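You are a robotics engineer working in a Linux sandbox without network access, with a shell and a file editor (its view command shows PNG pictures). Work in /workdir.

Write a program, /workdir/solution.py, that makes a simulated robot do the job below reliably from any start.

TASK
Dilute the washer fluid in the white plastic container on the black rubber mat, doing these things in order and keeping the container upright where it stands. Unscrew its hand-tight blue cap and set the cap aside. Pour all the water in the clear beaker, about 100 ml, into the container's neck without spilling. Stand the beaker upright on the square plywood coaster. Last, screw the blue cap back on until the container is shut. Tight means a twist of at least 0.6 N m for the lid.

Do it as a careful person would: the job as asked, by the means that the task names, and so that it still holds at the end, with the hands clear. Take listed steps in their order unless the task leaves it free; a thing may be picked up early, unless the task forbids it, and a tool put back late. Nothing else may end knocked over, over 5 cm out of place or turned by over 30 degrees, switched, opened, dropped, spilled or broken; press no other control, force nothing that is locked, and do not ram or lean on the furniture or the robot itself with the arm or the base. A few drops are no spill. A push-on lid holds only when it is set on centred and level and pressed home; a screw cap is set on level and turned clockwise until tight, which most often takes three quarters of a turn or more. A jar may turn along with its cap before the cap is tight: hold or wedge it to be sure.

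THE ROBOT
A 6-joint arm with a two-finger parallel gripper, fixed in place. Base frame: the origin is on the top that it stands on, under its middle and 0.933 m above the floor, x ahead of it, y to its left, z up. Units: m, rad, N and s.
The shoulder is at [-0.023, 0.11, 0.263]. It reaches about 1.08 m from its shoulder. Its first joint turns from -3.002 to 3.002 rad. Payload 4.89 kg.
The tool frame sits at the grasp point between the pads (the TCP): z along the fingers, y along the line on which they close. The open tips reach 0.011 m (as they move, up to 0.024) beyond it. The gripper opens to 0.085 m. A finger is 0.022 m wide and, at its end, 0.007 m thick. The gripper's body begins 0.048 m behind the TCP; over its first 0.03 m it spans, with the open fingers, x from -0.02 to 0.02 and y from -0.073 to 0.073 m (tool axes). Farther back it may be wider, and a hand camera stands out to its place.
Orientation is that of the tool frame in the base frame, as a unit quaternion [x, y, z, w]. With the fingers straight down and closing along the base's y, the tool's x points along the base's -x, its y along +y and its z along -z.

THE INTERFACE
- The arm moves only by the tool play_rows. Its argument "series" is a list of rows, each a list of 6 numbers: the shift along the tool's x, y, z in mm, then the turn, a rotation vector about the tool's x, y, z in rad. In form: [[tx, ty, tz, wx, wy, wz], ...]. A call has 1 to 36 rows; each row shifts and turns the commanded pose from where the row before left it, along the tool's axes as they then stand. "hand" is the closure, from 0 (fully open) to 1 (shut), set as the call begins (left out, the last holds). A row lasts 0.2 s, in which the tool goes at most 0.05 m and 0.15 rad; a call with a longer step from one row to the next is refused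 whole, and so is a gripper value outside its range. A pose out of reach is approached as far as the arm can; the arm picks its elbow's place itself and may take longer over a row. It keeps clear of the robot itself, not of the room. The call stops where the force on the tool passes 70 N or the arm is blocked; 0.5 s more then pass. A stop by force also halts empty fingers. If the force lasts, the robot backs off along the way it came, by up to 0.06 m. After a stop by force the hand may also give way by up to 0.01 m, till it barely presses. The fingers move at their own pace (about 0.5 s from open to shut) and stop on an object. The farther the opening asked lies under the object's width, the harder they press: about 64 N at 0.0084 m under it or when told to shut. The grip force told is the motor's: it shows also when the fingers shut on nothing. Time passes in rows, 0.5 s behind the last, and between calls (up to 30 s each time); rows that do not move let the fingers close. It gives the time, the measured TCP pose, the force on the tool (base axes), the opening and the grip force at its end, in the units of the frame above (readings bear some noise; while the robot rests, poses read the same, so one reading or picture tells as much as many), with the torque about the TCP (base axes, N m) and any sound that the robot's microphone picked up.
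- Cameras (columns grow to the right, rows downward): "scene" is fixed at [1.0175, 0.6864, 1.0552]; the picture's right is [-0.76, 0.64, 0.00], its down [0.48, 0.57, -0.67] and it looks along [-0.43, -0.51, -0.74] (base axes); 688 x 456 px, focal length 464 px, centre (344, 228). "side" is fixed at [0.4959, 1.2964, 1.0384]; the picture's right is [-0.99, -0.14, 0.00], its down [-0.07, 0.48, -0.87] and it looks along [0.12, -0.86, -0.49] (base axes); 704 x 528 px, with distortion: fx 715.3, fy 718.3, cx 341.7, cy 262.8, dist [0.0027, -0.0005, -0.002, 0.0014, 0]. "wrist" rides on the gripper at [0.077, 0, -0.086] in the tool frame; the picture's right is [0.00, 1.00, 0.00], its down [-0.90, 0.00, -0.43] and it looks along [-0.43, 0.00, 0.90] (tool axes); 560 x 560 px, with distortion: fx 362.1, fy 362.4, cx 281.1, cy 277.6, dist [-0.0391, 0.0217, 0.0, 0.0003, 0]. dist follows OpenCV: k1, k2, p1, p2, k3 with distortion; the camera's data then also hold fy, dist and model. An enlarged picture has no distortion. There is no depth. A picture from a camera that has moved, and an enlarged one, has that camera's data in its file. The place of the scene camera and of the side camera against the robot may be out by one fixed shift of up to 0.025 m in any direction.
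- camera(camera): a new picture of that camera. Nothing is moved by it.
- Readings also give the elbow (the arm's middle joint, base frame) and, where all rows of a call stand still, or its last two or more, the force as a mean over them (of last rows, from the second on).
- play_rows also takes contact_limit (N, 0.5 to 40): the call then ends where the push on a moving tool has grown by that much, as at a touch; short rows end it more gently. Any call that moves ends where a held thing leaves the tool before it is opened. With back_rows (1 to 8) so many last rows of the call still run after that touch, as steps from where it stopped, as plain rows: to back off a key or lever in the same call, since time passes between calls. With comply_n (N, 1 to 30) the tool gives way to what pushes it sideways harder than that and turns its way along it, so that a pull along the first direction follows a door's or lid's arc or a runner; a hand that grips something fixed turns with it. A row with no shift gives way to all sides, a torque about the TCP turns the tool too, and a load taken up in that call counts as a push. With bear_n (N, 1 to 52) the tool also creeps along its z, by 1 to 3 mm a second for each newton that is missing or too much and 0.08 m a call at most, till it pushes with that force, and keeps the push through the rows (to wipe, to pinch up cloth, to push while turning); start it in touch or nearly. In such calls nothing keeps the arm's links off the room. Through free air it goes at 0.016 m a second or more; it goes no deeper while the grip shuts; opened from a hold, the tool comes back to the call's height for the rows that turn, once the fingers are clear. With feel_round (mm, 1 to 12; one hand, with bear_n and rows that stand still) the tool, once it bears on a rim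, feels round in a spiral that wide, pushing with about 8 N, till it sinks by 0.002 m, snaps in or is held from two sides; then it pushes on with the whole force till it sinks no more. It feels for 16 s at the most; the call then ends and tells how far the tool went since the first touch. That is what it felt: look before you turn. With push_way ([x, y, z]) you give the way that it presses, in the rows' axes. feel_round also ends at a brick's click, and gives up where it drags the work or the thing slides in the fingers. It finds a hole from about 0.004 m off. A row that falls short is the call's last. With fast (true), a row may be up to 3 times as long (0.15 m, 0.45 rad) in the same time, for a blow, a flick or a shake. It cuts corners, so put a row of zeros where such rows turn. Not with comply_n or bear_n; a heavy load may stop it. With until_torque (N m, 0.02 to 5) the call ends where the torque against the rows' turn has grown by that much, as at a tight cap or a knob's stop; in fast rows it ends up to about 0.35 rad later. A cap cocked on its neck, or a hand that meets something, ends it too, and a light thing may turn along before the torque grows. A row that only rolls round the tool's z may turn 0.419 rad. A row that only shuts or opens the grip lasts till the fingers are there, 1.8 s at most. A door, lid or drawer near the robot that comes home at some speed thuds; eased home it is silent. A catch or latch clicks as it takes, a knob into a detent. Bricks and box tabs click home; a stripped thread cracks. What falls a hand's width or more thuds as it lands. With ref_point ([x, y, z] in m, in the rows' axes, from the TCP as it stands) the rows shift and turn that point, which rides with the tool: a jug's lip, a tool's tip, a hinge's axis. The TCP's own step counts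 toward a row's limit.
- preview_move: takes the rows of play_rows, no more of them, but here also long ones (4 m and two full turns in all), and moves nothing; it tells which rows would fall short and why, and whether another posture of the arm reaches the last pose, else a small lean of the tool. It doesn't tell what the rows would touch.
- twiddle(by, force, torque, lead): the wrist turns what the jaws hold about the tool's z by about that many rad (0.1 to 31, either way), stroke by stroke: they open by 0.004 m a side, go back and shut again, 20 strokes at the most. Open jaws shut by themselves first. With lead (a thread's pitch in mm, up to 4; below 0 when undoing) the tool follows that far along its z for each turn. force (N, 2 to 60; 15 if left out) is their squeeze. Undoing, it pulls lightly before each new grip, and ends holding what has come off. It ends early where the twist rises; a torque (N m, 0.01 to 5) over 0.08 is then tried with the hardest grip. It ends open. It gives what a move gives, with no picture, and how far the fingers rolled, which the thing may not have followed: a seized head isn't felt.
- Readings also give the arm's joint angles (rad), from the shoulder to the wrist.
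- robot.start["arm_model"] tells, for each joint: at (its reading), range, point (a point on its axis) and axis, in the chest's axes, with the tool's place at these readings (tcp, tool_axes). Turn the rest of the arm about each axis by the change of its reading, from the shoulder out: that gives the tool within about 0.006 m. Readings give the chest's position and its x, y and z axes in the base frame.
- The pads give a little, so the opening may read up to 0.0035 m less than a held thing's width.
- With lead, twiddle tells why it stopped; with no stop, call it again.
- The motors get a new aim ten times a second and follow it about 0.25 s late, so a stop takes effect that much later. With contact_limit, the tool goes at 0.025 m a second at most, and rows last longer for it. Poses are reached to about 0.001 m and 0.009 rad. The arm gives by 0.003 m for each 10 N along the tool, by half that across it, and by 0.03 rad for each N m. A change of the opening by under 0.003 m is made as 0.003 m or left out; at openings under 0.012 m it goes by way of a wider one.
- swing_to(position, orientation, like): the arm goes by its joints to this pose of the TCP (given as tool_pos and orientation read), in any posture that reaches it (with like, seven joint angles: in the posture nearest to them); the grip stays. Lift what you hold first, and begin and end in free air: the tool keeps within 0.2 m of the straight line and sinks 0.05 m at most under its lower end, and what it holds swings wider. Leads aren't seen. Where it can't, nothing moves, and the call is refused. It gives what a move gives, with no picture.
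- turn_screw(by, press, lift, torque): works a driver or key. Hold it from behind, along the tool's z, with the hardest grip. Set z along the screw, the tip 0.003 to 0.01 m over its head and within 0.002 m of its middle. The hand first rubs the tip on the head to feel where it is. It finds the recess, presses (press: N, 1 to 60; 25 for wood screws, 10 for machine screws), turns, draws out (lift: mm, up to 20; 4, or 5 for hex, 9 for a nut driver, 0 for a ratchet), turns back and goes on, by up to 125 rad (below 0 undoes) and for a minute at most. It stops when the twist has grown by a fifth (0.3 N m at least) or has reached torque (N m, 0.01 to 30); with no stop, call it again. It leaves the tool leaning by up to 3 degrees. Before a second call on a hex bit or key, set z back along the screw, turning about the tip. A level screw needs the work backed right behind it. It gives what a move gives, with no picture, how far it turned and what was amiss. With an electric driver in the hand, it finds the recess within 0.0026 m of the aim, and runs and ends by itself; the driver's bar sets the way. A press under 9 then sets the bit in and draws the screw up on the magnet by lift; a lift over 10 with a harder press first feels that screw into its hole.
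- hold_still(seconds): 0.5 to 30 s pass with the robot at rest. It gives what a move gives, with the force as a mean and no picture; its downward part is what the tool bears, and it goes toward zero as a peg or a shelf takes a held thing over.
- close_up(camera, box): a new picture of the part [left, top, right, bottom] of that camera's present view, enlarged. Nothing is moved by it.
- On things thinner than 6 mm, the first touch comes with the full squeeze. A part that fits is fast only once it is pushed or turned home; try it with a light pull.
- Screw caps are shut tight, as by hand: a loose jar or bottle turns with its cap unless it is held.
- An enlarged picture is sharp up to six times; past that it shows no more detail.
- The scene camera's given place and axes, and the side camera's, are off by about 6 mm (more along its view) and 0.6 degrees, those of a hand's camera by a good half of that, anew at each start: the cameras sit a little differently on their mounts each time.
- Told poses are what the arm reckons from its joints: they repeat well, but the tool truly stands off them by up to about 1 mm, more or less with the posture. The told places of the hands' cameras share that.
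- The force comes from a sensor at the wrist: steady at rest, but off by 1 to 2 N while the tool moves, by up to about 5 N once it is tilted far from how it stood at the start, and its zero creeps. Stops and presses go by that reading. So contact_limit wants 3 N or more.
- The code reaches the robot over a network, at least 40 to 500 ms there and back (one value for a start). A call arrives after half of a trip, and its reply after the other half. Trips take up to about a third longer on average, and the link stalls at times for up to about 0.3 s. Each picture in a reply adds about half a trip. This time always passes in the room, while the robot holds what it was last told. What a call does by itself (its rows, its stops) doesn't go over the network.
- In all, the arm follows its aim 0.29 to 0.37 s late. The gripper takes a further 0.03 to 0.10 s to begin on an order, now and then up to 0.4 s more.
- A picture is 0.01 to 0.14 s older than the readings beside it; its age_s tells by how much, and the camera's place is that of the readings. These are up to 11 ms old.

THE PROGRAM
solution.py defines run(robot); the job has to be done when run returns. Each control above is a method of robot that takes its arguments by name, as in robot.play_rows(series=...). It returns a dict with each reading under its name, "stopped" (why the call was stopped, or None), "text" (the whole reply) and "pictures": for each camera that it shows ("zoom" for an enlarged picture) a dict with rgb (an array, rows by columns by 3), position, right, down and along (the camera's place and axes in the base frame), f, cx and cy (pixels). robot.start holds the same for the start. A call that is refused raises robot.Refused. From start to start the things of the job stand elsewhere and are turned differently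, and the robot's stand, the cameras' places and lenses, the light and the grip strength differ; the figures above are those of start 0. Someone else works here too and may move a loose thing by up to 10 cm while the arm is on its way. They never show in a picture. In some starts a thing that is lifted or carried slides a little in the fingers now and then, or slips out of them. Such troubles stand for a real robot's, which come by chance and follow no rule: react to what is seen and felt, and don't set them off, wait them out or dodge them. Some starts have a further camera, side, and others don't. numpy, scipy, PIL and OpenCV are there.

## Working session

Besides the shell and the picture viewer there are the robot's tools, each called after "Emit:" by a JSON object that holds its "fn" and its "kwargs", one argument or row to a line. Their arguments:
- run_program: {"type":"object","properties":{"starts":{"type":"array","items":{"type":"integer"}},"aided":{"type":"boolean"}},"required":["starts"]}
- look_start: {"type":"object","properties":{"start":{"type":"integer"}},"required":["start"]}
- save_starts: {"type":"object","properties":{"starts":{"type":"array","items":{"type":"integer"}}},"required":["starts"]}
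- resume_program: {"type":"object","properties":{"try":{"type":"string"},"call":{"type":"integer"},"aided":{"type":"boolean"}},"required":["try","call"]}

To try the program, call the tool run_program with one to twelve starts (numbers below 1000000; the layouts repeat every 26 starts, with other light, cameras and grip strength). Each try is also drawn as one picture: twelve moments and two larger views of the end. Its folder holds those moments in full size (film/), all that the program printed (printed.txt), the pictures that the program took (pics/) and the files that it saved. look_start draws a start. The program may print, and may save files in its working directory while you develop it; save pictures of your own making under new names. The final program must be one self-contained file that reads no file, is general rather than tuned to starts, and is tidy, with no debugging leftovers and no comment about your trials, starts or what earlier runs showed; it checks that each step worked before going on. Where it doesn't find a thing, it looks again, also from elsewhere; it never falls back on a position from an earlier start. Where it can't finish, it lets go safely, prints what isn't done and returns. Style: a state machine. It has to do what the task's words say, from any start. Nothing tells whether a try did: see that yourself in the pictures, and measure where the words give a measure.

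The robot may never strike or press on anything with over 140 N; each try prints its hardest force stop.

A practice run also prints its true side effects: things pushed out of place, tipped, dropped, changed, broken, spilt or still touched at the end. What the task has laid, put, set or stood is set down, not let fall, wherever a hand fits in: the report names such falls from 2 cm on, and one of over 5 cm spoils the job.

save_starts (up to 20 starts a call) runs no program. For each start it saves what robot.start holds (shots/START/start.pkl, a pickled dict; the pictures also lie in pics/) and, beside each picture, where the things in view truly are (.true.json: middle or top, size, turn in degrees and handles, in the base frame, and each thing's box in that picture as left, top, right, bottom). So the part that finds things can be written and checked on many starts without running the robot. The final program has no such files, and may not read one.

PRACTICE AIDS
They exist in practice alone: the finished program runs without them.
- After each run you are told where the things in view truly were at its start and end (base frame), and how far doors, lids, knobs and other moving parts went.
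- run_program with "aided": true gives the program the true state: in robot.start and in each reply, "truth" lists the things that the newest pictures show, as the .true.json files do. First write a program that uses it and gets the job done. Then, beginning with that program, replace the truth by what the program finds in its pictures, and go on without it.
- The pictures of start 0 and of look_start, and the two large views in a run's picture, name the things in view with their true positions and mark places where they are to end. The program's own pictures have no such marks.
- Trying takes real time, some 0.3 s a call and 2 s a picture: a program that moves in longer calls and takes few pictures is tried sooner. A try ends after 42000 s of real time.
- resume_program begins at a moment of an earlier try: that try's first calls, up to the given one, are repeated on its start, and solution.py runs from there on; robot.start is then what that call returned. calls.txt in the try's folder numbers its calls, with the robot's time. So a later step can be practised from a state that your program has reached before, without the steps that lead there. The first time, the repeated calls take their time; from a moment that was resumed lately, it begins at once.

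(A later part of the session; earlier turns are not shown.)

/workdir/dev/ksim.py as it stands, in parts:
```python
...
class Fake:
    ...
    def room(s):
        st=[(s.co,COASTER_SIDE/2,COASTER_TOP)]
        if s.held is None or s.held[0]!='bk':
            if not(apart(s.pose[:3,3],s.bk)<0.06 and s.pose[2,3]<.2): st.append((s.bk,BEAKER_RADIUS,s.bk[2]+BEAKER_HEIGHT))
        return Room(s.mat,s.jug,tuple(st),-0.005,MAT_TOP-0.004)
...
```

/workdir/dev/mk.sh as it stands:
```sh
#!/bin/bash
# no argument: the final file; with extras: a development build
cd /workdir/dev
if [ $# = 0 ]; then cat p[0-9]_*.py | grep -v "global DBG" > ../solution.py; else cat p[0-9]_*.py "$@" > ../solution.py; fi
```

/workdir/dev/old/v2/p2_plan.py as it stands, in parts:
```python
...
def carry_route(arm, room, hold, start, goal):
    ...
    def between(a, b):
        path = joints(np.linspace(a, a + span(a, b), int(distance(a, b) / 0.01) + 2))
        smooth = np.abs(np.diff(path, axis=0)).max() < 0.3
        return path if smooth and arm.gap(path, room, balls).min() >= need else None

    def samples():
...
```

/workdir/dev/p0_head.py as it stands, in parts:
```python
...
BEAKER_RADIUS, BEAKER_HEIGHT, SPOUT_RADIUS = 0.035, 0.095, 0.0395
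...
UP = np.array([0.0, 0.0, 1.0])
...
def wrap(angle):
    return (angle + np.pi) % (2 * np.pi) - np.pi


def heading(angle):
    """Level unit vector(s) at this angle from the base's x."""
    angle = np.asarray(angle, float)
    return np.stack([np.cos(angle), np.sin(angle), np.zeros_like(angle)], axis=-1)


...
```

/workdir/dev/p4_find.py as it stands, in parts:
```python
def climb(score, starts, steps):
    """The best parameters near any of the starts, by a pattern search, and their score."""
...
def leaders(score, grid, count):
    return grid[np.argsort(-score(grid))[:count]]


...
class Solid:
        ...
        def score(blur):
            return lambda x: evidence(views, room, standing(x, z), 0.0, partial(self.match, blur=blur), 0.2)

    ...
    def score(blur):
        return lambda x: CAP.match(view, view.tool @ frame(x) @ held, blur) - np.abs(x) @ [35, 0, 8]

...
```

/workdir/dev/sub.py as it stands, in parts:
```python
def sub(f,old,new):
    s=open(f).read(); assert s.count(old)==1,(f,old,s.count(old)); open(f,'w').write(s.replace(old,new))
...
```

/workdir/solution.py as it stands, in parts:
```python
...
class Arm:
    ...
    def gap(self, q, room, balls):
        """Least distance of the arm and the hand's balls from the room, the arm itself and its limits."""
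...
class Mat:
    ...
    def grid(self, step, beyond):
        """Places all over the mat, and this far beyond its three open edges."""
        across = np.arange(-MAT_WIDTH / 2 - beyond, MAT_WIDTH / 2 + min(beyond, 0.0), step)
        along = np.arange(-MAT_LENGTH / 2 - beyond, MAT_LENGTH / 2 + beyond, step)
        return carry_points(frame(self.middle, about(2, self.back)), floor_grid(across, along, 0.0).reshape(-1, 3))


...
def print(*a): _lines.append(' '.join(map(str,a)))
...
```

```bash
cd /workdir/dev; cat p5_motion.py p6_job.py
```

```text
# -------------------------------------------------------------------------------------- motion

class Trouble(Exception):
    """A step did not work out."""


class NoWay(Trouble):
    """The arm can't get where it is wanted; nothing has moved."""


class Driver:
    """Moves the arm through poses, and keeps the latest readings."""
    MOST_ROWS = 36

    def __init__(self, robot):
        self.robot = robot
        self.arm = Arm(robot.start)
        self.reading = robot.start
        self.aim = self.pose
        self.zero_force, self.zero_torque = np.zeros(3), np.zeros(3)
        self.knocks = 0                     # calls that the robot stopped at its force limit

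    @property
    def pose(self):
        return frame(self.reading["tool_pos"], Rotation.from_quat(self.reading["orientation"]).as_rotvec())

    @property
    def joints(self):
        return np.array(self.reading["joint angles"])[Arm.MOVING]

    @property
    def width(self):
        return self.reading["width"]

    @property
    def force(self):
        return np.array(self.reading.get("mean force", self.reading["ft_force"])) - self.zero_force

    @property
    def torque(self):
        return np.array(self.reading["wrist_torque"]) - self.zero_torque

    def grips(self, width):
        return abs(self.width - width) < 0.005

    def tare(self):
        """Count the force and the torque from what they are now, at rest."""
        self.rest(0.5)
        self.zero_force, self.zero_torque = self.zero_force + self.force, self.zero_torque + self.torque

    def steps(self, rows, **options):
        """Play rows (m and rad) from wherever the tool is; later moves start from where they end."""
        series = np.array(rows, float) * [1000, 1000, 1000, 1, 1, 1]
        self.reading = self.robot.play_rows(series=series.tolist(), **options)
        self.aim = self.pose
        self.knocks += "passed its limit" in (self.reading["stopped"] or "")

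    def nudge(self, distance):
        """A small step along the fingers."""
        self.steps([[0, 0, distance, 0, 0, 0]] + [[0] * 6] * 3)

    def roll(self, angle, pace=0.2, **options):
        count = int(abs(angle) / pace) + 1
        self.steps([[0, 0, 0, 0, 0, angle / count]] * count, **options)

    def twist(self, angle, pace, **options):
        """Turn what is gripped about the fingers' axis, first giving way to any push from the side.

        Gives the angle that the tool really turned.
        """
        before, count = self.pose, int(abs(angle) / pace) + 1
        give = np.clip(0.0002 * (self.force @ before[:3, :3])[:2], -0.0015, 0.0015)
        self.steps([[*give, 0, 0, 0, 0]] + [[0] * 6] * 3 + [[0, 0, 0, 0, 0, angle / count]] * count, **options)
        return difference(before, self.pose)[1][2]

    def play(self, poses, **options):
        """One call through these poses. False if it was stopped or fell short."""
        self.steps([np.concatenate(difference(a, b)) for a, b in zip([self.aim, *poses[:-1]], poses)], **options)
        shift, turn = difference(poses[-1], self.pose)
        arrived = not self.reading["stopped"] and np.linalg.norm(shift) < 0.008 and np.linalg.norm(turn) < 0.06
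        # Rows add to the commanded pose, which is not told: let its estimate follow the readings.
        if arrived:
            self.aim = poses[-1] @ frame(0.25 * shift, 0.25 * turn)
        return arrived

    def follow(self, poses, speed=0.035, turning=0.1, **options):
        """Go along closely spaced poses, easing in and out; the speeds are per row."""
        poses = np.concatenate([self.aim[None], poses])
        steps = [difference(a, b) for a, b in zip(poses, poses[1:])]
        effort = np.cumsum([0.0] + [max(np.linalg.norm(shift) / speed, np.linalg.norm(turn) / turning, 1e-6)
                                    for shift, turn in steps])
        calls = int(effort[-1] / (self.MOST_ROWS - 4)) + 1
        for part in range(calls):
            count = int(effort[-1] / calls) + 4
            pace = np.minimum(np.minimum(np.arange(count) + 1, count - np.arange(count)), 4)
            marks = np.interp((part + np.cumsum(pace) / pace.sum()) * effort[-1] / calls, effort, np.arange(len(poses)))
            rows = []
            for mark in marks:
                index = min(int(mark), len(steps) - 1)
                rows.append(poses[index] @ frame(*((mark - index) * np.array(steps[index]))))
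            if not self.play(rows, **options):
                return False
        return True

    def move(self, poses, **options):
        if not self.follow(poses, **options):
            raise Trouble(f"the arm did not arrive ({self.reading['stopped'] or 'it fell short'})")

    def line(self, pose, **options):
        self.move(straight(self.aim, pose), **options)

    def route(self, path, **options):
        self.move(self.arm.chain(path)[0], **options)

    def grip(self, opening):
        self.reading = self.robot.play_rows(series=[[0.0] * 6], hand=float(1 - opening / FULL_OPENING))

    def rest(self, seconds):
        self.reading = self.robot.hold_still(seconds=seconds)


# ------------------------------------------------------------------------------------- the job

GRIP_ABOVE_CAP = 0.003                      # the TCP stands this far over the top of a gripped cap
CAP_IN_HAND = frame([0, 0, GRIP_ABOVE_CAP], about(0, np.pi))
LOOSE_CAP_TOP, LYING_CAP_TOP = CAP_TOP + 0.003, MAT_TOP + CAP_HEIGHT
OVER_CAP = 0.05
HOLD_DOWN = 22                              # keeps the container from turning along with a tight cap
TIGHT_TORQUE = 0.95
LEAST_THREAD, MOST_THREAD = 2.5, 4 * np.pi  # a cap that runs true is snug somewhere between these turns
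SAFE_TILT, FLOW_START, POUR_END = np.radians(47), np.radians(56), TILTS[-1]
LEAST_WATER = 0.5                           # weight that a pour takes off the hand


class Bench:
    """What is known of the things on the bench, and the looking and reaching that all steps use."""

    def __init__(self, robot):
        self.robot = robot
        self.driver = Driver(robot)
        self.arm = self.driver.arm
        self.first_pose = self.driver.pose
        self.mount = np.linalg.inv(self.first_pose) @ View(robot.start["pictures"]["wrist"]).pose
        self.mount_error = np.zeros(6)
        self.mat, self.wall_doubt = None, 0.04
        self.jug = self.beaker = self.coaster = None    # where they stand, if known and not held
        self.spout = 0.0                                # bearing of the standing beaker's spout
        self.cap = None                                 # the top of the cap while it lies aside
        self.hold = self.grasp = None                   # the beaker in the hand: now, and as it was taken
        self.holds_cap = False
        self.misses = 0

    @property
    def room(self):
        stands = [(self.beaker, SPOUT_RADIUS, COASTER_TOP + BEAKER_HEIGHT),
                  (self.coaster, COASTER_SIDE / np.sqrt(2), COASTER_TOP),
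                  (self.cap, CAP_RADIUS, LYING_CAP_TOP)]
        return Room(self.mat, self.jug, tuple(s for s in stands if s[0] is not None), self.wall_doubt)

    @property
    def balls(self):
        if self.hold is not None:
            return self.hold.balls
        hand = hand_balls(self.driver.width)
        return np.vstack([hand, cap_balls(CAP_IN_HAND)]) if self.holds_cap else hand

    @property
    def hulls(self):
        hulls = hand_hulls(self.driver.width)
        if self.hold is not None:
            hulls.append(beaker_balls(self.hold.beaker)[:, :3])
        if self.holds_cap:
            hulls.append(carry_points(CAP_IN_HAND, cap_rims(0.003)))
        return hulls

    # Looking

    def picture(self, hulls=None):
        self.driver.rest(0.5)
        picture = self.robot.camera(camera="wrist")["pictures"]["wrist"]
        return View(picture, self.driver.pose, hulls or self.hulls).correct(self.mount_error)

    def look(self, target, distance, slope, earlier=(), rays=None):
        """Picture of the target from about this far and this steeply, away from earlier views."""
        if rays is None:
            rays = View(self.robot.start["pictures"]["wrist"], self.first_pose, self.hulls).clear_rays()
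        if self.hold is not None:
            turns = self.hold.upright(np.zeros(3), np.radians(np.arange(0, 360, 10)))
        else:
            azimuth, pitch, roll = np.radians(np.mgrid[0:360:30, 50:91:20, 0:360:30]).reshape(3, -1)
            turns, rays = tool_pose(np.zeros(3), azimuth, pitch, roll), rays[len(rays) // 2:][:1]
        turns[:, :3, 3] = target
        sights = carry_points(self.mount, np.vstack([rays * distance * scale for scale in (1.0, 1.2)]))
        poses = (turns[:, None] @ frame(-sights)).reshape(-1, 4, 4)
        for view in earlier:
            poses = poses[np.linalg.norm((poses @ self.mount)[:, :3, 3] - view.position, axis=-1) > 0.4 * distance]
        # While the beaker stands somewhere, the hand stays above its height: it may have been moved.
        room = self.room if self.hold is not None else replace(self.room, floor=MAT_TOP + BEAKER_HEIGHT)
        self.go_to_first(viewpoints(self.arm, room, self.balls, self.mount, poses, target,
                                    np.radians(slope), self.driver.aim))
        return self.picture()

    def overview(self, earlier=()):
        """Pictures that cover the mat."""
        along = heading(self.mat.back + np.pi / 2)
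        targets = [self.mat.middle + share * MAT_LENGTH * along for share in (-0.3, 0.0, 0.3)]
        if apart(targets[0], self.driver.aim[:3, 3]) > apart(targets[-1], self.driver.aim[:3, 3]):
            targets.reverse()
        views = []
        for target in targets:
            with suppress(NoWay):
                views.append(self.look(target, 0.48, 65, earlier))
        return views

    def locate(self, name, find, guess, distance, slope, aim_above=0.0):
        """Pose of a thing and the close view that shows it. Where it isn't at the guess, the mat is searched."""
        close, wide = [], []
        for _ in range(8):
            if guess is None:
                wide = self.overview(wide)
                found = find(wide)
            else:
                close.append(self.look(guess + aim_above * UP, distance, slope, close[-2:]))
                found = find(close[-1:])
                if found is not None and apart(found[:3, 3], guess) < 0.04:
                    return found, close[-1]
                if found is None and len(close) == 1:
                    continue
            guess = None if found is None else found[:3, 3]
        raise Trouble(f"the {name} is not to be found")

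    def finder(self, solid, z):
        return lambda views: solid.find(views, self.room, z)

    def beaker_in(self, views):
        return find_beaker(views, self.room, self.coaster)

    def locate_beaker(self):
        """Find the beaker in two views together, which the small spout needs."""
        first, view = self.locate("beaker", self.beaker_in, self.beaker, 0.26, 65, BEAKER_HEIGHT / 2)
        self.beaker = first[:3, 3]
        found = self.beaker_in([view, self.look(self.beaker + BEAKER_HEIGHT / 2 * UP, 0.26, 65, [view])])
        found = first if found is None else found
        self.beaker, self.spout = found[:3, 3], np.arctan2(found[1, 0], found[0, 0])

    def locate_coaster(self):
        found, _ = self.locate("coaster", self.finder(COASTER, COASTER_TOP), self.coaster, 0.3, 75)
        # With the beaker in the hand the view is a slanting one, and less exact.
        self.coaster = settled(self.coaster, found[:3, 3], 0.0 if self.hold is None else 0.01)

    def locate_jug(self, find):
        found, _ = self.locate("container's top", find, at_height(self.jug, NECK_TOP), 0.2, 60)
        self.jug = settled(self.jug, found[:3, 3], 0.004)

    def locate_cap(self):
        self.cap = self.locate("cap", self.finder(CAP, LYING_CAP_TOP), self.cap, 0.25, 70)[0][:3, 3]

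    def still_there(self, found, place):
        """Whether a last look, from where the hand hides much, confirms the place of a thing.

        A miss counts against it, unless it comes again after the thing was looked for anew.
        """
        self.misses = self.misses + 1 if found is None else 0
        return self.misses % 2 == 0 if found is None else apart(found[:3, 3], place) < 0.012

    def see_hold(self):
        """Note how the beaker sits in the fingers by now."""
        self.check_grip(BEAKER_WIDTH)
        hold = beaker_in_hand(self.picture(hand_hulls(self.driver.width)[:1]), self.grasp)
        if hold is None:
            raise Trouble("the beaker is not to be seen in the fingers")
        self.hold = hold

    def check_hold(self):
        self.see_hold()
        shift, turn = difference(self.grasp.beaker, self.hold.beaker)
        if abs(shift[2]) > 0.012 or np.linalg.norm(shift) > 0.018 or np.linalg.norm(turn) > 0.18:
            raise Trouble("the beaker has slid in the fingers")

    def check_grip(self, width):
        if not self.driver.grips(width):
            raise Trouble("the fingers do not hold what they should")

    # Reaching

    def way_to(self, pose):
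        if self.hold is not None:
            return carry_route(self.arm, self.room, self.hold, self.driver.aim, pose)
        return free_route(self.arm, self.room, self.balls, self.driver.aim, pose)

    def travel(self, route):
        self.driver.route(route, **({} if self.hold is None else {"speed": 0.025, "turning": 0.08}))

    def go_to_first(self, poses):
        """Go to the first of these poses to which a way is free, and return it."""
        for pose in poses[:8]:
            route = self.way_to(pose)
            if route is not None:
                self.travel(route)
                return pose
        raise NoWay("there is no free way for the arm")

    def lifted(self, poses, rise):
        """The poses raised by this much, or by as much of it as the arm reaches."""
        for share in np.linspace(1.0, 0.0, 6):
            raised = shifted(poses, share * rise * UP)
            if np.isfinite(self.arm.joints(raised)).all():
                return raised
        return poses

    def rise_clear(self):
        """Lift what is held straight off whatever it is near."""
        if self.arm.gap(self.driver.joints[None], self.room, self.balls)[0] < TRAVEL_GAP:
            self.driver.line(self.lifted(self.driver.aim, LIFT), speed=0.008)

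    def get_clear(self):
        """Draw the empty hand back from whatever is near it, and open it."""
        driver = self.driver
        is_shut = driver.width < 0.02
        if not is_shut:
            driver.grip(FULL_OPENING)
        back, up = driver.aim @ frame([0, 0, -BACK_OFF]), shifted(driver.aim, BACK_OFF * UP)
        room = replace(self.room.without_jug, stands=(), floor=-1.0)
        for pose in (up, back) if is_shut else (back, up):
            way = straight(driver.aim, pose)
            if path_gap(self.arm, room, self.balls, way[None])[0] > 0:
                driver.follow(way, speed=0.01, contact_limit=10)
                break
        driver.grip(FULL_OPENING)

    def free_spots(self):
        """Places on the mat well away from every thing, first those round which the hand can come down anywhere."""
        spots, room = self.mat.grid(0.035, 0.0), self.room
        poses = tool_pose(spots[:, None] + 2 * CAP_HEIGHT * UP, np.radians(np.arange(0, 360, 45)), np.pi / 2)
        gaps = self.arm.gap(self.arm.joints(poses), room, hand_balls(FULL_OPENING)).max(axis=1)
        nearness = np.maximum(0.14 - apart(spots[:, None], spots), 0.0)
        easy = nearness @ np.clip(gaps / 0.025, 0.0, 1.0) / nearness.sum(axis=1).max()
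        space = np.min([apart(spots, self.jug) - JUG_RADIUS]
                       + [apart(spots, place) - radius for place, radius, _ in room.stands], axis=0)
        merit = easy + 2 * np.minimum(space, 0.2) - 0.1 * apart(spots, self.driver.aim[:3, 3])
        return spots[[k for k in np.argsort(-merit) if space[k] > 0.08 and self.mat.inset(spots[k]) > 0.05]]

    def touch_down(self, pose, width):
        """Lower the held thing of this width till it is borne. Gives how far above the pose that was."""
        driver = self.driver
        driver.tare()
        for _ in range(4):
            over = shifted(pose, min(driver.aim[2, 3] - pose[2, 3], 0.03) * UP)
            way = np.concatenate([straight(driver.aim, over), straight(over, shifted(pose, -0.02 * UP))])
            if driver.follow(way, speed=0.003, turning=0.03, contact_limit=4):
                break
            self.check_grip(width)
            height = driver.pose[2, 3] - pose[2, 3]
            driver.follow([shifted(driver.aim, -0.0017 * UP)])
            driver.rest(0.5)
            if driver.force[2] > 2.0 or np.linalg.norm(driver.force) > 6.0:
                return height
        raise Trouble("nothing bears what was to be set down")

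    # Handling the beaker

    def carry_over(self, foot):
        """Bring the beaker over this spot, and give the pose in which it stands there."""
        yaws = np.array([yaw for _, yaw in standing_yaws(self.arm, self.room, self.hold, foot)])
        return self.go_to_first(self.hold.upright(foot + LIFT * UP, yaws)) @ self.hold.beaker

    def put_beaker(self, above, z):
        """Stand the beaker down from this pose of its foot, on ground at height z, and let go."""
        driver, foot = self.driver, at_height(above[:3, 3], z)
        pose = self.hold.upright(foot, np.arctan2(above[1, 0], above[0, 0]))
        self.touch_down(pose, BEAKER_WIDTH)
        driver.grip(FULL_OPENING)
        self.beaker, self.hold = foot, None
        driver.line(driver.aim @ frame([0, 0, -BACK_OFF]), speed=0.01)

    def tip(self, pour, azimuth):
        """Tilt the beaker over the neck till it is past level, and right it again whatever happens."""
        driver, rise = self.driver, LIFT
        try:
            driver.move(pour.poses(azimuth, np.linspace(0, SAFE_TILT, 25)[1:]), speed=0.01, turning=0.05)
            self.check_hold()
            fitted = Pour(self.room, self.hold, pour.side)
            if fitted.gaps(self.arm, np.array([azimuth]))[0] < WORK_GAP / 3:
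                raise Trouble("there is no room to pour as the beaker sits now")
            pour = fitted
            driver.move(pour.poses(azimuth, np.linspace(SAFE_TILT, FLOW_START, 5)), speed=0.01, turning=0.05)
            # One even sweep: a stream that starts and stops dribbles down the glass.
            if not driver.play(pour.poses(azimuth, np.linspace(FLOW_START, POUR_END, driver.MOST_ROWS + 1)[1:])):
                raise Trouble("the pour was cut short")
            driver.rest(2.0)
            rise = 0.0
        finally:
            if driver.grips(BEAKER_WIDTH):
                tilt = np.arccos(np.clip((driver.aim @ pour.hold.beaker)[2, 2], -1, 1))
                driver.move(self.lifted(pour.poses(azimuth, np.linspace(tilt, 0, 50)), rise), speed=0.01, turning=0.08)
        driver.rest(2.0)

    # Handling the cap

    def cap_poses(self, top, room):
        """Tool poses that hold the cap's top on this place, with room above them, the best first."""
        poses = frame(top, about(2, np.radians(np.arange(0, 360, 15)))) @ np.linalg.inv(CAP_IN_HAND)
        ways = frame(about(2, np.array([0.0, OVER_CAP]))) @ poses[:, None]
        gaps = path_gap(self.arm, replace(room, floor=-1.0), hand_balls(FULL_OPENING), ways)
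        cost = joint_distance(self.arm.joints(poses), self.driver.joints) + 30 * np.maximum(0.05 - gaps, 0.0)
        return poses[[k for k in np.argsort(cost) if gaps[k] >= LEAST_GAP]]

    def go_over(self, poses):
        """Go to stand over the first of these poses to which a way is free, and return that one."""
        return shifted(self.go_to_first(shifted(poses, OVER_CAP * UP)), -OVER_CAP * UP)

    def reach_cap(self, poses, tolerance):
        """Bring the open fingers round the cap from above, after a last look at it."""
        pose = self.go_over(poses)
        top = (pose @ CAP_IN_HAND)[:3, 3]
        found = CAP.find([self.picture()], self.room, top[2])
        if found is None or apart(found[:3, 3], top) > 0.015:
            raise Trouble("the cap is not under the hand")
        self.driver.line(shifted(pose, settled(top, found[:3, 3], tolerance) - top), speed=0.008, contact_limit=6)

    def stroke(self, z):
        """The widest stroke on a cap whose top is at this height on the container."""
        poses = turning_range(self.arm, self.room, at_height(self.jug, z + GRIP_ABOVE_CAP))
        if poses is None:
            raise NoWay("the hand has no room to turn the cap")
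        return poses

    def reach_cap_on_jug(self, z, end):
        """Bring the fingers round the cap at this end of the widest stroke, and give the stroke's angle."""
        stroke = self.stroke(z)
        self.reach_cap(stroke[[end]], 0.003)
        return STROKE_STEP * (len(stroke) - 1)

    def grip_cap(self):
        self.driver.tare()
        self.driver.grip(0.0)
        self.check_grip(CAP_WIDTH)

    def cap_comes_off(self):
        """Pull lightly, and lower the hand again if the thread still holds."""
        for step in range(1, 6):
            self.driver.nudge(-0.0015)
            if self.driver.force[2] < -5.0:
                self.driver.nudge(0.0015 * step)
                return False
        return True

    def let_go_of_cap(self):
        self.driver.grip(CAP_OPENING)
        self.holds_cap = False
        self.driver.line(shifted(self.driver.aim, OVER_CAP * UP), speed=0.01)
```

```bash
cd /workdir/dev; cat p7_states.py; cat dbg.py
```

```text
class State(Enum):
    SURVEY = auto()
    CALIBRATE = auto()
    FIND_THINGS = auto()
    UNSCREW = auto()
    SET_CAP_ASIDE = auto()
    TAKE_BEAKER = auto()
    POUR = auto()
    STAND_BEAKER = auto()
    CHECK_BEAKER = auto()
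    FETCH_CAP = auto()
    SET_CAP_ON = auto()
    SCREW_DOWN = auto()
    TIGHTEN = auto()
    RECOVER = auto()
    PARK_BEAKER = auto()
    FIND_CAP = auto()
    GIVE_UP = auto()
    DONE = auto()


class Job(Bench):
    """The state machine. Each state is a method that gives the next state or raises Trouble."""
    MOST_VISITS = 10

    def __init__(self, robot):
        super().__init__(robot)
        self.views = []                     # of the whole mat, once the camera's mount is known
        self.taken_from = None              # where the held beaker stood
        self.screwed = None                 # how far the cap was turned since it was set on the neck
        self.cap_on_jug = True
        self.loosened = self.poured = self.stood = self.shut = False

    def run(self):
        state, visits = State.SURVEY, Counter()
        while state is not State.DONE:
            visits[state] += 1
            if visits[state] > self.MOST_VISITS or self.driver.knocks > 1:
                state = State.GIVE_UP
            try:
                state = getattr(self, state.name.lower())()
            except (Trouble, self.robot.Refused) as trouble:
                print(f"{state.name}: {trouble}")
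                state = State.DONE if state is State.GIVE_UP else State.RECOVER
        steps = (("loosening the cap", self.loosened), ("pouring the water in", self.poured),
                 ("standing the beaker on the coaster", self.stood), ("screwing the cap tight", self.shut))
        left = [step for step, done in steps if not done]
        print(f"Not done: {', '.join(left)}." if left else "The job is done.")

    def next_step(self):
        """The state that goes on from what is done, for an empty hand."""
        if self.cap_on_jug:
            if self.screwed is None:
                return State.UNSCREW
            return State.DONE if self.shut else State.SCREW_DOWN
        if self.stood:
            return State.FETCH_CAP
        return State.CHECK_BEAKER if self.poured else State.TAKE_BEAKER

    # Getting to know the bench

    def survey(self):
        """Find the mat and the cap from afar; turn the hand's camera to other sides till they show."""
        pictures = self.robot.start["pictures"]
        views = [View(pictures["wrist"], self.first_pose, self.hulls), View(pictures["scene"])]
        for turn in (0.0, 1.3, -2.6, 1.3):
            if turn:
                self.driver.roll(turn, 0.08, contact_limit=4)
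                views += [self.picture(), View(self.robot.camera(camera="scene")["pictures"]["scene"])]
            mat = find_mat(views)
            spots = [spot for view in views for spot in blue_spots(view, CAP_TOP - 0.008)
                     if mat is not None and mat.inset(spot) > 0]
            if spots:
                self.mat, self.jug = mat, max(spots, key=lambda spot: np.sum(apart(np.array(spots), spot) < 0.06))
                return State.CALIBRATE
        raise Trouble("the mat with the container is not to be found")

    def calibrate(self):
        """See the cap from many sides, which tells both its place and how the camera really sits."""
        self.jug = self.locate("cap", self.finder(CAP, CAP_TOP), at_height(self.jug, CAP_TOP), 0.3, 70)[0][:3, 3]
        wide = self.overview()
        self.mat, self.wall_doubt = find_mat(wide, self.mat) or self.mat, 0.012
        views = []
        for ray in unit(np.array([[-0.5, -0.5, 1.0], [0.5, -0.5, 1.0]])):
            views.append(self.look(self.jug, 0.33, 65, views, ray[None]))
        with suppress(NoWay):
            stroke = self.stroke(CAP_TOP)
            for index in (0, len(stroke) // 2, -1):
                self.go_over(stroke[[index]])
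                views.append(self.picture())
        while len(views) < 5:
            views.append(self.look(self.jug, 0.2, 70, views))
        fit = fit_mount(views + wide, self.jug)
        if fit is None:
            raise Trouble("the views of the cap do not agree")
        self.mount_error, self.jug = fit
        self.views = [view.correct(self.mount_error) for view in wide]
        self.mat, self.wall_doubt = find_mat(self.views, self.mat) or self.mat, -0.005
        return State.FIND_THINGS

    def find_things(self):
        found = self.beaker_in(self.views), COASTER.find(self.views, self.room, COASTER_TOP)
        beaker, coaster = (None if pose is None else pose[:3, 3] for pose in found)
        self.beaker = self.locate("beaker", self.beaker_in, beaker, 0.26, 65, BEAKER_HEIGHT / 2)[0][:3, 3]
        self.coaster = self.locate("coaster", self.finder(COASTER, COASTER_TOP), coaster, 0.3, 75)[0][:3, 3]
        return State.UNSCREW

    # The steps of the job

    def unscrew(self):
        driver = self.driver
        span = self.reach_cap_on_jug(CAP_TOP, -1)
        for _ in range(int(MOST_THREAD / span) + 1):
            self.grip_cap()
            turned = 0.0 if self.loosened else driver.twist(-0.55, 0.025, bear_n=HOLD_DOWN)
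            if abs(driver.torque[2]) > 0.6:
                raise Trouble("the cap does not loosen")
            self.loosened, halted = True, False
            while turned > 0.1 - span and not halted:
                step = driver.twist(max(-0.8, -span - turned), 0.08, bear_n=2, until_torque=0.5)
                turned, halted = turned + step, driver.reading["stopped"] or step > -0.05
            if self.cap_comes_off():
                self.holds_cap, self.cap_on_jug, self.screwed = True, False, None
                return State.SET_CAP_ASIDE
            driver.grip(CAP_OPENING)
            driver.roll(-turned)
        raise Trouble("the cap does not come off")

    def set_cap_aside(self):
        self.rise_clear()
        for spot in self.free_spots():
            with suppress(NoWay):
                pose = self.go_over(self.cap_poses(at_height(spot, LYING_CAP_TOP), self.room))
                break
        else:
            raise NoWay("there is no place for the cap")
        self.check_grip(CAP_WIDTH)
        self.touch_down(pose, CAP_WIDTH)
        self.cap = at_height(spot, LYING_CAP_TOP)
        self.let_go_of_cap()
        self.driver.grip(FULL_OPENING)
        if CAP.find([self.picture()], self.room, LYING_CAP_TOP) is None:
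            return State.FIND_CAP
        return self.next_step()

    def take_beaker(self):
        driver = self.driver
        self.locate_beaker()
        foot, room = self.beaker, self.room
        grasps = beaker_grasps(self.arm, room.without(foot), foot, self.spout, self.coaster, not self.poured)
        for hold, yaw in itertools.islice(grasps, 12):
            with suppress(NoWay):
                self.go_to_first([hold.upright(foot, yaw) @ frame([0, 0, -BACK_OFF])])
                break
        else:
            raise NoWay("the beaker is out of reach")
        found = self.beaker_in([self.picture()])
        if not self.still_there(found, foot):
            self.beaker = foot if found is None else found[:3, 3]
            return State.TAKE_BEAKER
        driver.line(hold.upright(foot, yaw), speed=0.01, contact_limit=5)
        driver.grip(0.0)
        self.check_grip(BEAKER_WIDTH)
        self.hold = self.grasp = hold
        self.taken_from, self.beaker = foot, None
        driver.line(shifted(driver.aim, LIFT * UP), speed=0.01)
        self.check_hold()
        return State.STAND_BEAKER if self.poured else State.POUR

    def pour(self):
        self.locate_jug(self.finder(NECK, NECK_TOP))
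        self.check_hold()
        plans = (plan_pour(self.arm, self.room, self.hold, side, self.driver.aim, spare)
                 for spare in SPARES[1:] for _, side in pouring_sides(self.hold.spout))
        plan = next(filter(None, plans), None)
        if plan is None:
            raise NoWay("the beaker can't be poured as it is held")
        pour, azimuth, route = plan
        self.travel(route)
        self.driver.tare()
        # The wrist weighs the water only roughly; a beaker tipped past level twice is empty all the same.
        for _ in range(2):
            self.tip(pour, azimuth)
            if self.driver.force[2] > LEAST_WATER:
                break
        self.poured = True
        return State.STAND_BEAKER

    def stand_beaker(self):
        self.locate_coaster()
        self.see_hold()
        above = self.carry_over(self.coaster)
        found = COASTER.find([self.picture()], self.room, COASTER_TOP)
        if not self.still_there(found, self.coaster):
            return State.STAND_BEAKER
        self.see_hold()
        self.put_beaker(above, COASTER_TOP)
        return State.CHECK_BEAKER

    def check_beaker(self):
        found, view = self.locate("beaker", self.beaker_in, self.beaker, 0.26, 65, BEAKER_HEIGHT / 2)
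        self.beaker, coaster = found[:3, 3], COASTER.find([view], self.room, COASTER_TOP)
        if coaster is not None:
            self.coaster = settled(self.coaster, coaster[:3, 3], 0.015)
        self.stood = apart(self.beaker, self.coaster) < 0.015
        return State.FETCH_CAP if self.stood else State.TAKE_BEAKER

    def fetch_cap(self):
        self.locate_cap()
        self.reach_cap(self.cap_poses(self.cap, self.room.without(self.cap)), 0.0)
        self.grip_cap()
        self.holds_cap, self.cap = True, None
        self.driver.line(shifted(self.driver.aim, OVER_CAP * UP), speed=0.01)
        self.check_grip(CAP_WIDTH)
        return State.SET_CAP_ON

    def set_cap_on(self):
        driver = self.driver
        self.locate_jug(self.finder(NECK, NECK_TOP))
        seat = self.go_over(self.cap_poses(at_height(self.jug, LOOSE_CAP_TOP), self.room.without_jug))
        self.check_grip(CAP_WIDTH)
        slide = cap_slide(self.picture(hand_hulls(driver.width)), CAP_IN_HAND)
        if slide is None:
            raise Trouble("the cap does not sit level in the fingers")
        seat = seat @ frame(-slide * (np.abs(slide) > 0.003))
        if self.touch_down(seat, CAP_WIDTH) > 0.007:
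            driver.steps([[0] * 6] * 3, bear_n=10, feel_round=5)
        if driver.pose[2, 3] - seat[2, 3] > 0.007 or not driver.grips(CAP_WIDTH):
            raise Trouble("the cap does not go onto the neck")
        self.cap_on_jug, self.screwed = True, 0.0
        self.let_go_of_cap()
        return State.SCREW_DOWN

    def screw_down(self):
        """Turn the cap, stroke by stroke, till it is snug."""
        driver = self.driver
        span, snug = self.reach_cap_on_jug(LOOSE_CAP_TOP, 0), False
        while not snug and self.screwed < MOST_THREAD:
            self.grip_cap()
            turned = 0.0
            while turned < span - 0.1 and not snug:
                step = driver.twist(min(0.8, span - turned), 0.06, bear_n=8, until_torque=0.3)
                turned, self.screwed = turned + step, self.screwed + step
                snug = driver.reading["stopped"] or driver.torque[2] > 0.2 or step < 0.05
            driver.twist(0.0, 0.02, bear_n=2)
            driver.grip(CAP_OPENING)
            driver.roll(-turned)
        if not snug or self.screwed < LEAST_THREAD:
            self.screwed = None
            raise Trouble("the cap does not run true on its thread")
        return State.TIGHTEN

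    def tighten(self):
        driver = self.driver
        self.grip_cap()
        for _ in range(12):
            driver.twist(0.06, 0.02, bear_n=HOLD_DOWN)
            if driver.torque[2] > TIGHT_TORQUE:
                break
        self.shut = driver.torque[2] > 0.8 * TIGHT_TORQUE
        driver.twist(0.0, 0.02, bear_n=2)
        if not self.shut:
            raise Trouble("the cap does not get tight")
        self.let_go_of_cap()
        self.get_clear()
        return State.DONE

    # After a step that went wrong

    def take_stock(self):
        """Note a thing that has left the fingers: it will be looked for under the hand first."""
        driver = self.driver
        driver.rest(1.0)
        if self.hold is not None and not driver.grips(BEAKER_WIDTH):
            self.beaker, self.hold = at_height((driver.pose @ self.hold.beaker)[:3, 3], MAT_TOP), None
        if self.holds_cap and not driver.grips(CAP_WIDTH):
            self.cap, self.holds_cap = at_height(driver.pose[:3, 3], LYING_CAP_TOP), False

    def recover(self):
        self.take_stock()
        if self.hold is not None:
            return State.PARK_BEAKER
        if self.holds_cap:
            return State.SET_CAP_ASIDE
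        if self.mat is None:
            return State.SURVEY
        self.get_clear()
        if self.coaster is None:
            return State.FIND_THINGS if self.views else State.CALIBRATE
        return State.FIND_CAP

    def park_beaker(self):
        """Stand the beaker down, to take it anew: straight back if it has only just been lifted."""
        above = self.driver.aim @ self.hold.beaker
        if apart(above[:3, 3], self.taken_from) < 0.03 and above[2, 3] < self.taken_from[2] + 1.5 * LIFT:
            self.put_beaker(above, self.taken_from[2])
            return self.next_step()
        self.rise_clear()
        for spot in self.free_spots()[:30]:
            with suppress(NoWay):
                self.put_beaker(self.carry_over(spot), MAT_TOP)
                return self.next_step()
        raise NoWay("there is no place for the beaker")

    def find_cap(self):
        """See whether the cap is on the neck, and else where it lies."""
        def top_of_jug(views):
            cap = CAP.find(views, self.room, CAP_TOP)
            self.cap_on_jug = cap is not None
            return cap if self.cap_on_jug else NECK.find(views, self.room, NECK_TOP)

        self.locate_jug(top_of_jug)
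        if self.cap_on_jug:
            self.cap = None
        else:
            self.screwed = None
            self.locate_cap()
        return self.next_step()

    def give_up(self):
        self.take_stock()
        if self.hold is not None:
            self.park_beaker()
        elif self.holds_cap:
            self.set_cap_aside()
        elif self.mat is not None:
            self.get_clear()
        return State.DONE


def run(robot):
    Job(robot).run()


# ---- development only
np.set_printoptions(precision=4, suppress=True, linewidth=170)
import pickle, time, traceback, builtins, functools
_lines=[]
DBG=None
SPY=None
def print(*a): _lines.append(' '.join(map(str,a)))
def _plain(v): return dict(v.__dict__) if hasattr(v,'__dataclass_fields__') else v
class Spy:
    def __init__(s, robot):
        s.job=None; s.log=[]; s.r=robot; s.Refused=robot.Refused; s.start=robot.start; s.truth={}; s.n=0; s.last=robot.start; s.shots=[]; s.take(robot.start,'start',{})
        if 'arm_model' not in s.start: s.start=dict(s.start,arm_model=ARM_MODEL)
    def take(s,o,name,k):
        for t in o.get('truth') or []:
            old=s.truth.get(t['name'])
            if old and np.linalg.norm(np.subtract(old['centre'],t['centre']))>0.003 and abs(old['centre'][2]-t['centre'][2])<0.002 and t['centre'][2]<0.2: print('    MOVED',t['name'],old['centre'],'->',t['centre'],old.get('yaw'),t.get('yaw'))
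            if old and t['name'].startswith('washer') and old['yaw']!=t['yaw']: print('    JUG TURNED',old['yaw'],t['yaw'])
            s.truth[t['name']]=t
        if 'tool_pos' in o:
            s.last=o; s.log.append((s.n,name,o['tool_pos'],o['orientation'],o['width'],o['clock'],dict(s.truth),[t['name'] for t in o.get('truth') or []]))
            extra=[l for l in o['text'].split('\n') if l.split(':')[0] not in ('clock','tool_pos','orientation','ft_force','wrist_torque','width','grip_force','joint angles','elbow','chest position','chest axes',"joints allow a turn about the tool's z of",'truth')]
            if not(name=='hold_still' and k['seconds']<1): print('  #%d %s%s t=%.0f'%(s.n,name,{a:(round(b,3) if isinstance(b,float) else b) for a,b in k.items() if a not in('series','like','position','orientation')} or '',o['clock']),o['tool_pos'],'F',o['ft_force'],'M',o['wrist_torque'],'w',o['width'],'g',o['grip_force'],' | '.join(extra)[:260])
        for c,p in o.get('pictures',{}).items():
            job=s.job and dict({a:_plain(getattr(s.job,a)) for a in ('mat','jug','beaker','coaster','cap','hold','grasp','mount_error')},held_cap=CAP_IN_HAND if s.job.holds_cap else None)
            s.shots.append(dict(n=s.n,camera=c,pic={a:b for a,b in p.items() if a!='rgb'},png=cv2.imencode('.png',p['rgb'])[1],reading={a:s.last[a] for a in ('tool_pos','orientation','width','clock')},truth=dict(s.truth),seen=[t['name'] for t in o.get('truth') or []],tag=[f.name for f in traceback.extract_stack() if f.filename==traceback.extract_stack()[-1].filename and f.name!='wrapped'][1:-2],job=job))
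    def save(s):
        pickle.dump(s.shots,open('shots.pkl','wb')); pickle.dump(s.log,open('log.pkl','wb')); open('log.txt','w').write('\n'.join(_lines)+'\n')
        builtins.print('\n'.join(l[:150] for l in _lines if (': ' in l[:16] and not l.startswith(' ')) or 'MOVED' in l or 'Error' in l or 'done' in l)[-700:])
    def __getattr__(s,name):
        f=getattr(s.r,name)
        def call(**k):
            s.n+=1; o=f(**k); s.take(o,name,k); return o
        return call
def _after(f,say):
    @functools.wraps(f)
    def wrapped(*a,**k):
        t=time.process_time(); o=f(*a,**k); print('    @',say(o,*a),'%.1fs'%(time.process_time()-t)); return o
    return wrapped
def _err(p,name):
    t=SPY.truth.get(name)
    if p is None: return 'None'
    if t is None: return str(p[:3,3])
    return 'err %s yaw %.0f'%((1000*(p[:2,3]-t['centre'][:2])).round(1),np.degrees(wrap(np.arctan2(p[1,0],p[0,0])-np.radians(t['yaw']+180))))
Solid.find=_after(Solid.find,lambda o,s,v,r,z:'%s n=%d %.2f %s'%('CAP' if s is CAP else 'NECK' if s is NECK else 'COASTER',len(v),DBG,_err(o,'lid' if s is CAP else 'washer fluid container' if s is NECK else 'blank coaster')))
find_beaker=_after(find_beaker,lambda o,v,*a:'BEAKER n=%d %.2f %s'%(len(v),DBG,_err(o,'water beaker')))
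def _ih(o,v,h):
    t=SPY.truth.get('water beaker')
    return 'INHAND %.2f x %s'%(DBG[0],(1000*DBG[1]).round(1))+('' if o is None or t is None else ' err %s tilt %.0f/%s'%((1000*((np.linalg.inv(v.tool@o.beaker)@np.append(t['centre'],1))[:3]-[0,0,.0475])).round(1),np.degrees(np.arccos((v.tool@o.beaker)[2,2])),t['tilt']))
beaker_in_hand=_after(beaker_in_hand,_ih)
def _cs(o,v,h):
    t=SPY.truth.get('lid')
    return 'CAPSLIDE %.2f %s'%(DBG,None if o is None else (1000*o).round(1))+('' if t is None else ' true %s'%(1000*((np.linalg.inv(v.tool)@np.append(t['centre'],1))[:3]-[0,0,0.014])).round(1))
cap_slide=_after(cap_slide,_cs)
fit_mount=_after(fit_mount,lambda o,v,t:'MOUNT %s %s'%(DBG,o and ((1000*o[0]).round(1),_err(frame(o[1]),'washer fluid container'))))
find_mat=_after(find_mat,lambda o,*a:'MAT %s'%(o,))
plan_pour=_after(plan_pour,lambda o,arm,room,hold,side,start,spare:'PLAN pitch %.0f spout %.0f side %.0f %s'%(np.degrees(np.arcsin(-hold.beaker[2,2])),np.degrees(hold.spout),np.degrees(side),o and 'fall %.3f az %.0f'%(o[0].fall,np.degrees(o[1]))))
Bench.touch_down=_after(Bench.touch_down,lambda o,*a:'TOUCH %.1f'%(1000*o))
Bench.tip=_after(Bench.tip,lambda o,s,*a:'WEIGHT %s'%s.driver.force)
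Job.screw_down=_after(Job.screw_down,lambda o,s:'SCREWED %.2f'%s.screwed)
def _named(f,n):
    def wrapped(s):
        print(n); return f(s)
    return wrapped
for _s in State:
    if _s is not State.DONE: setattr(Job,_s.name.lower(),_named(getattr(Job,_s.name.lower()),_s.name))
def run(robot):
    global SPY
    SPY=Spy(robot); job=Job(SPY); SPY.job=job
    try: job.run()
    except Exception: print(traceback.format_exc())
    SPY.save()
ARM_MODEL={'at': [0.64717, -0.31852, 0.0, 1.48493, 1.16693, 1.57045, 0.64717], 'range': [[-2.96706, 2.96706], [-1.65806, 1.95477], [0.0, 0.0], [0.03491, 2.86234], [-1.15192, 4.76475], [-2.96706, 2.96706], [-3.05433, 3.05433]], 'point': [[0.06, 0.0, 0.0], [-0.0232, 0.1101, 0.0], [-0.0232, 0.1101, 0.0], [-0.0504, -0.0747, 0.4037], [0.2371, 0.1427, 0.5579], [0.1606, 0.244, 0.5579], [0.2403, 0.3043, 0.4579]], 'axis': [[0.0, 0.0, 1.0], [-0.603, 0.7977, 0.0], [0.0, 0.0, 0.0], [-0.603, 0.7977, 0.0], [0.603, -0.7977, 0.0], [-0.7977, -0.603, -0.0004], [0.0001, 0.0005, -1.0]], 'slides': [False, False, False, False, False, False, False], 'tcp': [0.2404, 0.3044, 0.3159], 'tool_axes': [[-1.0, 0.0, -0.0001], [0.0, 1.0, 0.0005], [0.0001, 0.0005, -1.0]]}
```

```bash
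cd /workdir/dev; ./mk.sh; cd ..; python -c "import ast,sys; ast.parse(open('solution.py').read())"; grep -n "DBG\|truth\|open(" solution.py; awk 'length>120{print FILENAME": "FNR": "length}' solution.py; wc solution.py
python - <<'E'
import ast,collections,re
src=open('/workdir/solution.py').read()
t=ast.parse(src)
defs=set()
for n in ast.walk(t):
    if isinstance(n,(ast.FunctionDef,ast.ClassDef)): defs.add(n.name)
    elif isinstance(n,ast.Name) and isinstance(n.ctx,ast.Store): defs.add(n.id)
    elif isinstance(n,ast.Attribute) and isinstance(n.ctx,ast.Store): defs.add(n.attr)
    elif isinstance(n,ast.alias): defs.add(n.asname or n.name)
    elif isinstance(n,ast.arg): defs.add(n.arg)
loads=collections.Counter()
for n in ast.walk(t):
    if isinstance(n,ast.Name) and isinstance(n.ctx,ast.Load): loads[n.id]+=1
    elif isinstance(n,ast.Attribute) and isinstance(n.ctx,ast.Load): loads[n.attr]+=1
print(sorted(d for d in defs if not loads[d]))
# per function unused locals/args
for f in ast.walk(t):
    if isinstance(f,ast.FunctionDef):
        st={n.id for n in ast.walk(f) if isinstance(n,ast.Name) and isinstance(n.ctx,ast.Store)}|{a.arg for a in f.args.args}
        ld={n.id for n in ast.walk(f) if isinstance(n,ast.Name) and isinstance(n.ctx,ast.Load)}
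        u=st-ld-{'_','self','cls'}
        if u: print(f.name,u)
E
```

```text
solution.py: 347: 121
solution.py: 750: 122
solution.py: 937: 121
solution.py: 956: 123
 1769  9807 83764 solution.py
['_', 'calibrate', 'check_beaker', 'fetch_cap', 'find_cap', 'find_things', 'give_up', 'ndimage', 'recover', 'screw_down', 'set_cap_on', 'stand_beaker', 'survey', 'take_beaker', 'tighten', 'unscrew']
```

```bash
cd /workdir; sed -n '347p;750p;937p;956p' solution.py; cat dev/sub.py; grep -n "ndimage" dev/*.py | head
```

```text
        return path if np.abs(np.diff(path, axis=0)).max() < 0.3 and np.all(arm.gap(path, room, balls) >= need) else None
        if ahead and 0.45 < size < 2.0 and area > 0.55 * width * height and max(width, height) < 2.2 * min(width, height):
    bulge = 0.0 if spout is None else 0.0038 * np.clip(1 - np.abs(wrap(bearings - spout))[..., None] / 0.53, 0, 1) ** 1.8
    place, best = climb(score(1.3), leaders(score(1.6), room.mat.grid(0.004, 0.06) * [1, 1, 0], 40), [0.0015, 0.0015, 0.0])
def sub(f,old,new):
    s=open(f).read(); assert s.count(old)==1,(f,old,s.count(old)); open(f,'w').write(s.replace(old,new))
def between(f,a,b,new):
    s=open(f).read(); i=s.index(a); j=s.index(b,i) if b else len(s); open(f,'w').write(s[:i]+new+s[j:])
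dev/p0_head.py:18:from scipy import ndimage, optimize
```

```bash
cd /workdir/dev; python - <<'E'
from sub import sub
sub('p0_head.py','from scipy import ndimage, optimize','from scipy import optimize')
sub('p2_plan.py','''        return path if np.abs(np.diff(path, axis=0)).max() < 0.3 and np.all(arm.gap(path, room, balls) >= need) else None
''','''        smooth = np.abs(np.diff(path, axis=0)).max() < 0.3
        return path if smooth and np.all(arm.gap(path, room, balls) >= need) else None
''')
sub('p3_view.py','''        if ahead and 0.45 < size < 2.0 and area > 0.55 * width * height and max(width, height) < 2.2 * min(width, height):
''','''        compact = area > 0.55 * width * height and max(width, height) < 2.2 * min(width, height)
        if ahead and compact and 0.45 < size < 2.0:
''') if 'max(width, height) < 2.2' in open('p3_view.py').read() else sub('p4_find.py','''        if ahead and 0.45 < size < 2.0 and area > 0.55 * width * height and max(width, height) < 2.2 * min(width, height):
''','''        compact = area > 0.55 * width * height and max(width, height) < 2.2 * min(width, height)
        if ahead and compact and 0.45 < size < 2.0:
''')
sub('p4_glass.py','''    bulge = 0.0 if spout is None else 0.0038 * np.clip(1 - np.abs(wrap(bearings - spout))[..., None] / 0.53, 0, 1) ** 1.8
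    rim = (radius + 0.0003 + bulge) * heading(bearings) + BEAKER_HEIGHT * UP
''','''    on_spout = 0.0 if spout is None else np.clip(1 - np.abs(wrap(bearings - spout))[..., None] / 0.53, 0, 1)
    rim = (radius + 0.0003 + 0.0038 * on_spout ** 1.8) * heading(bearings) + BEAKER_HEIGHT * UP
''')
sub('p4_glass.py','''    place, best = climb(score(1.3), leaders(score(1.6), room.mat.grid(0.004, 0.06) * [1, 1, 0], 40), [0.0015, 0.0015, 0.0])
''','''    grid = room.mat.grid(0.004, 0.06) * [1, 1, 0]
    place, best = climb(score(1.3), leaders(score(1.6), grid, 40), [0.0015, 0.0015, 0.0])
''')
E
./mk.sh; cd ..; awk 'length>120{print FILENAME": "FNR": "length}' solution.py; python -c "import solution; print('ok')"; rm -rf __pycache__; tail -5 solution.py; cd dev; timeout 500 python ksim.py 0 0 "range(0,3)" 2>&1 | tail -8; cd ..; grep -c DBG solution.py; ls
```

```text
ok
        return State.DONE


def run(robot):
    Job(robot).run()
0 ok t=411 looks 30 cpu 13 worst (0.0033, 'SET_CAP_ASIDE') jug [0.59  0.055] bk [0.883 0.225] co [0.988 0.153] spout 188 | ['   pour pitch 70 spout 66 side 0 fall 0.013']
1 ok t=407 looks 30 cpu 7 worst (0.0033, 'SET_CAP_ASIDE') jug [ 0.222 -0.423] bk [ 0.85  -0.444] co [ 0.668 -0.769] spout 262 | ['   pour pitch 50 spout 10 side 10 fall 0.010']
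2 ok t=416 looks 30 cpu 8 worst (0.0033, 'SET_CAP_ASIDE') jug [ 0.345 -0.472] bk [ 0.764 -0.48 ] co [ 0.593 -0.761] spout 63 | ['   pour pitch 69 spout 1 side 1 fall 0.011']
failed 0 of 3
0
dev
pics
runs
shots
solution.py
start0
work
```

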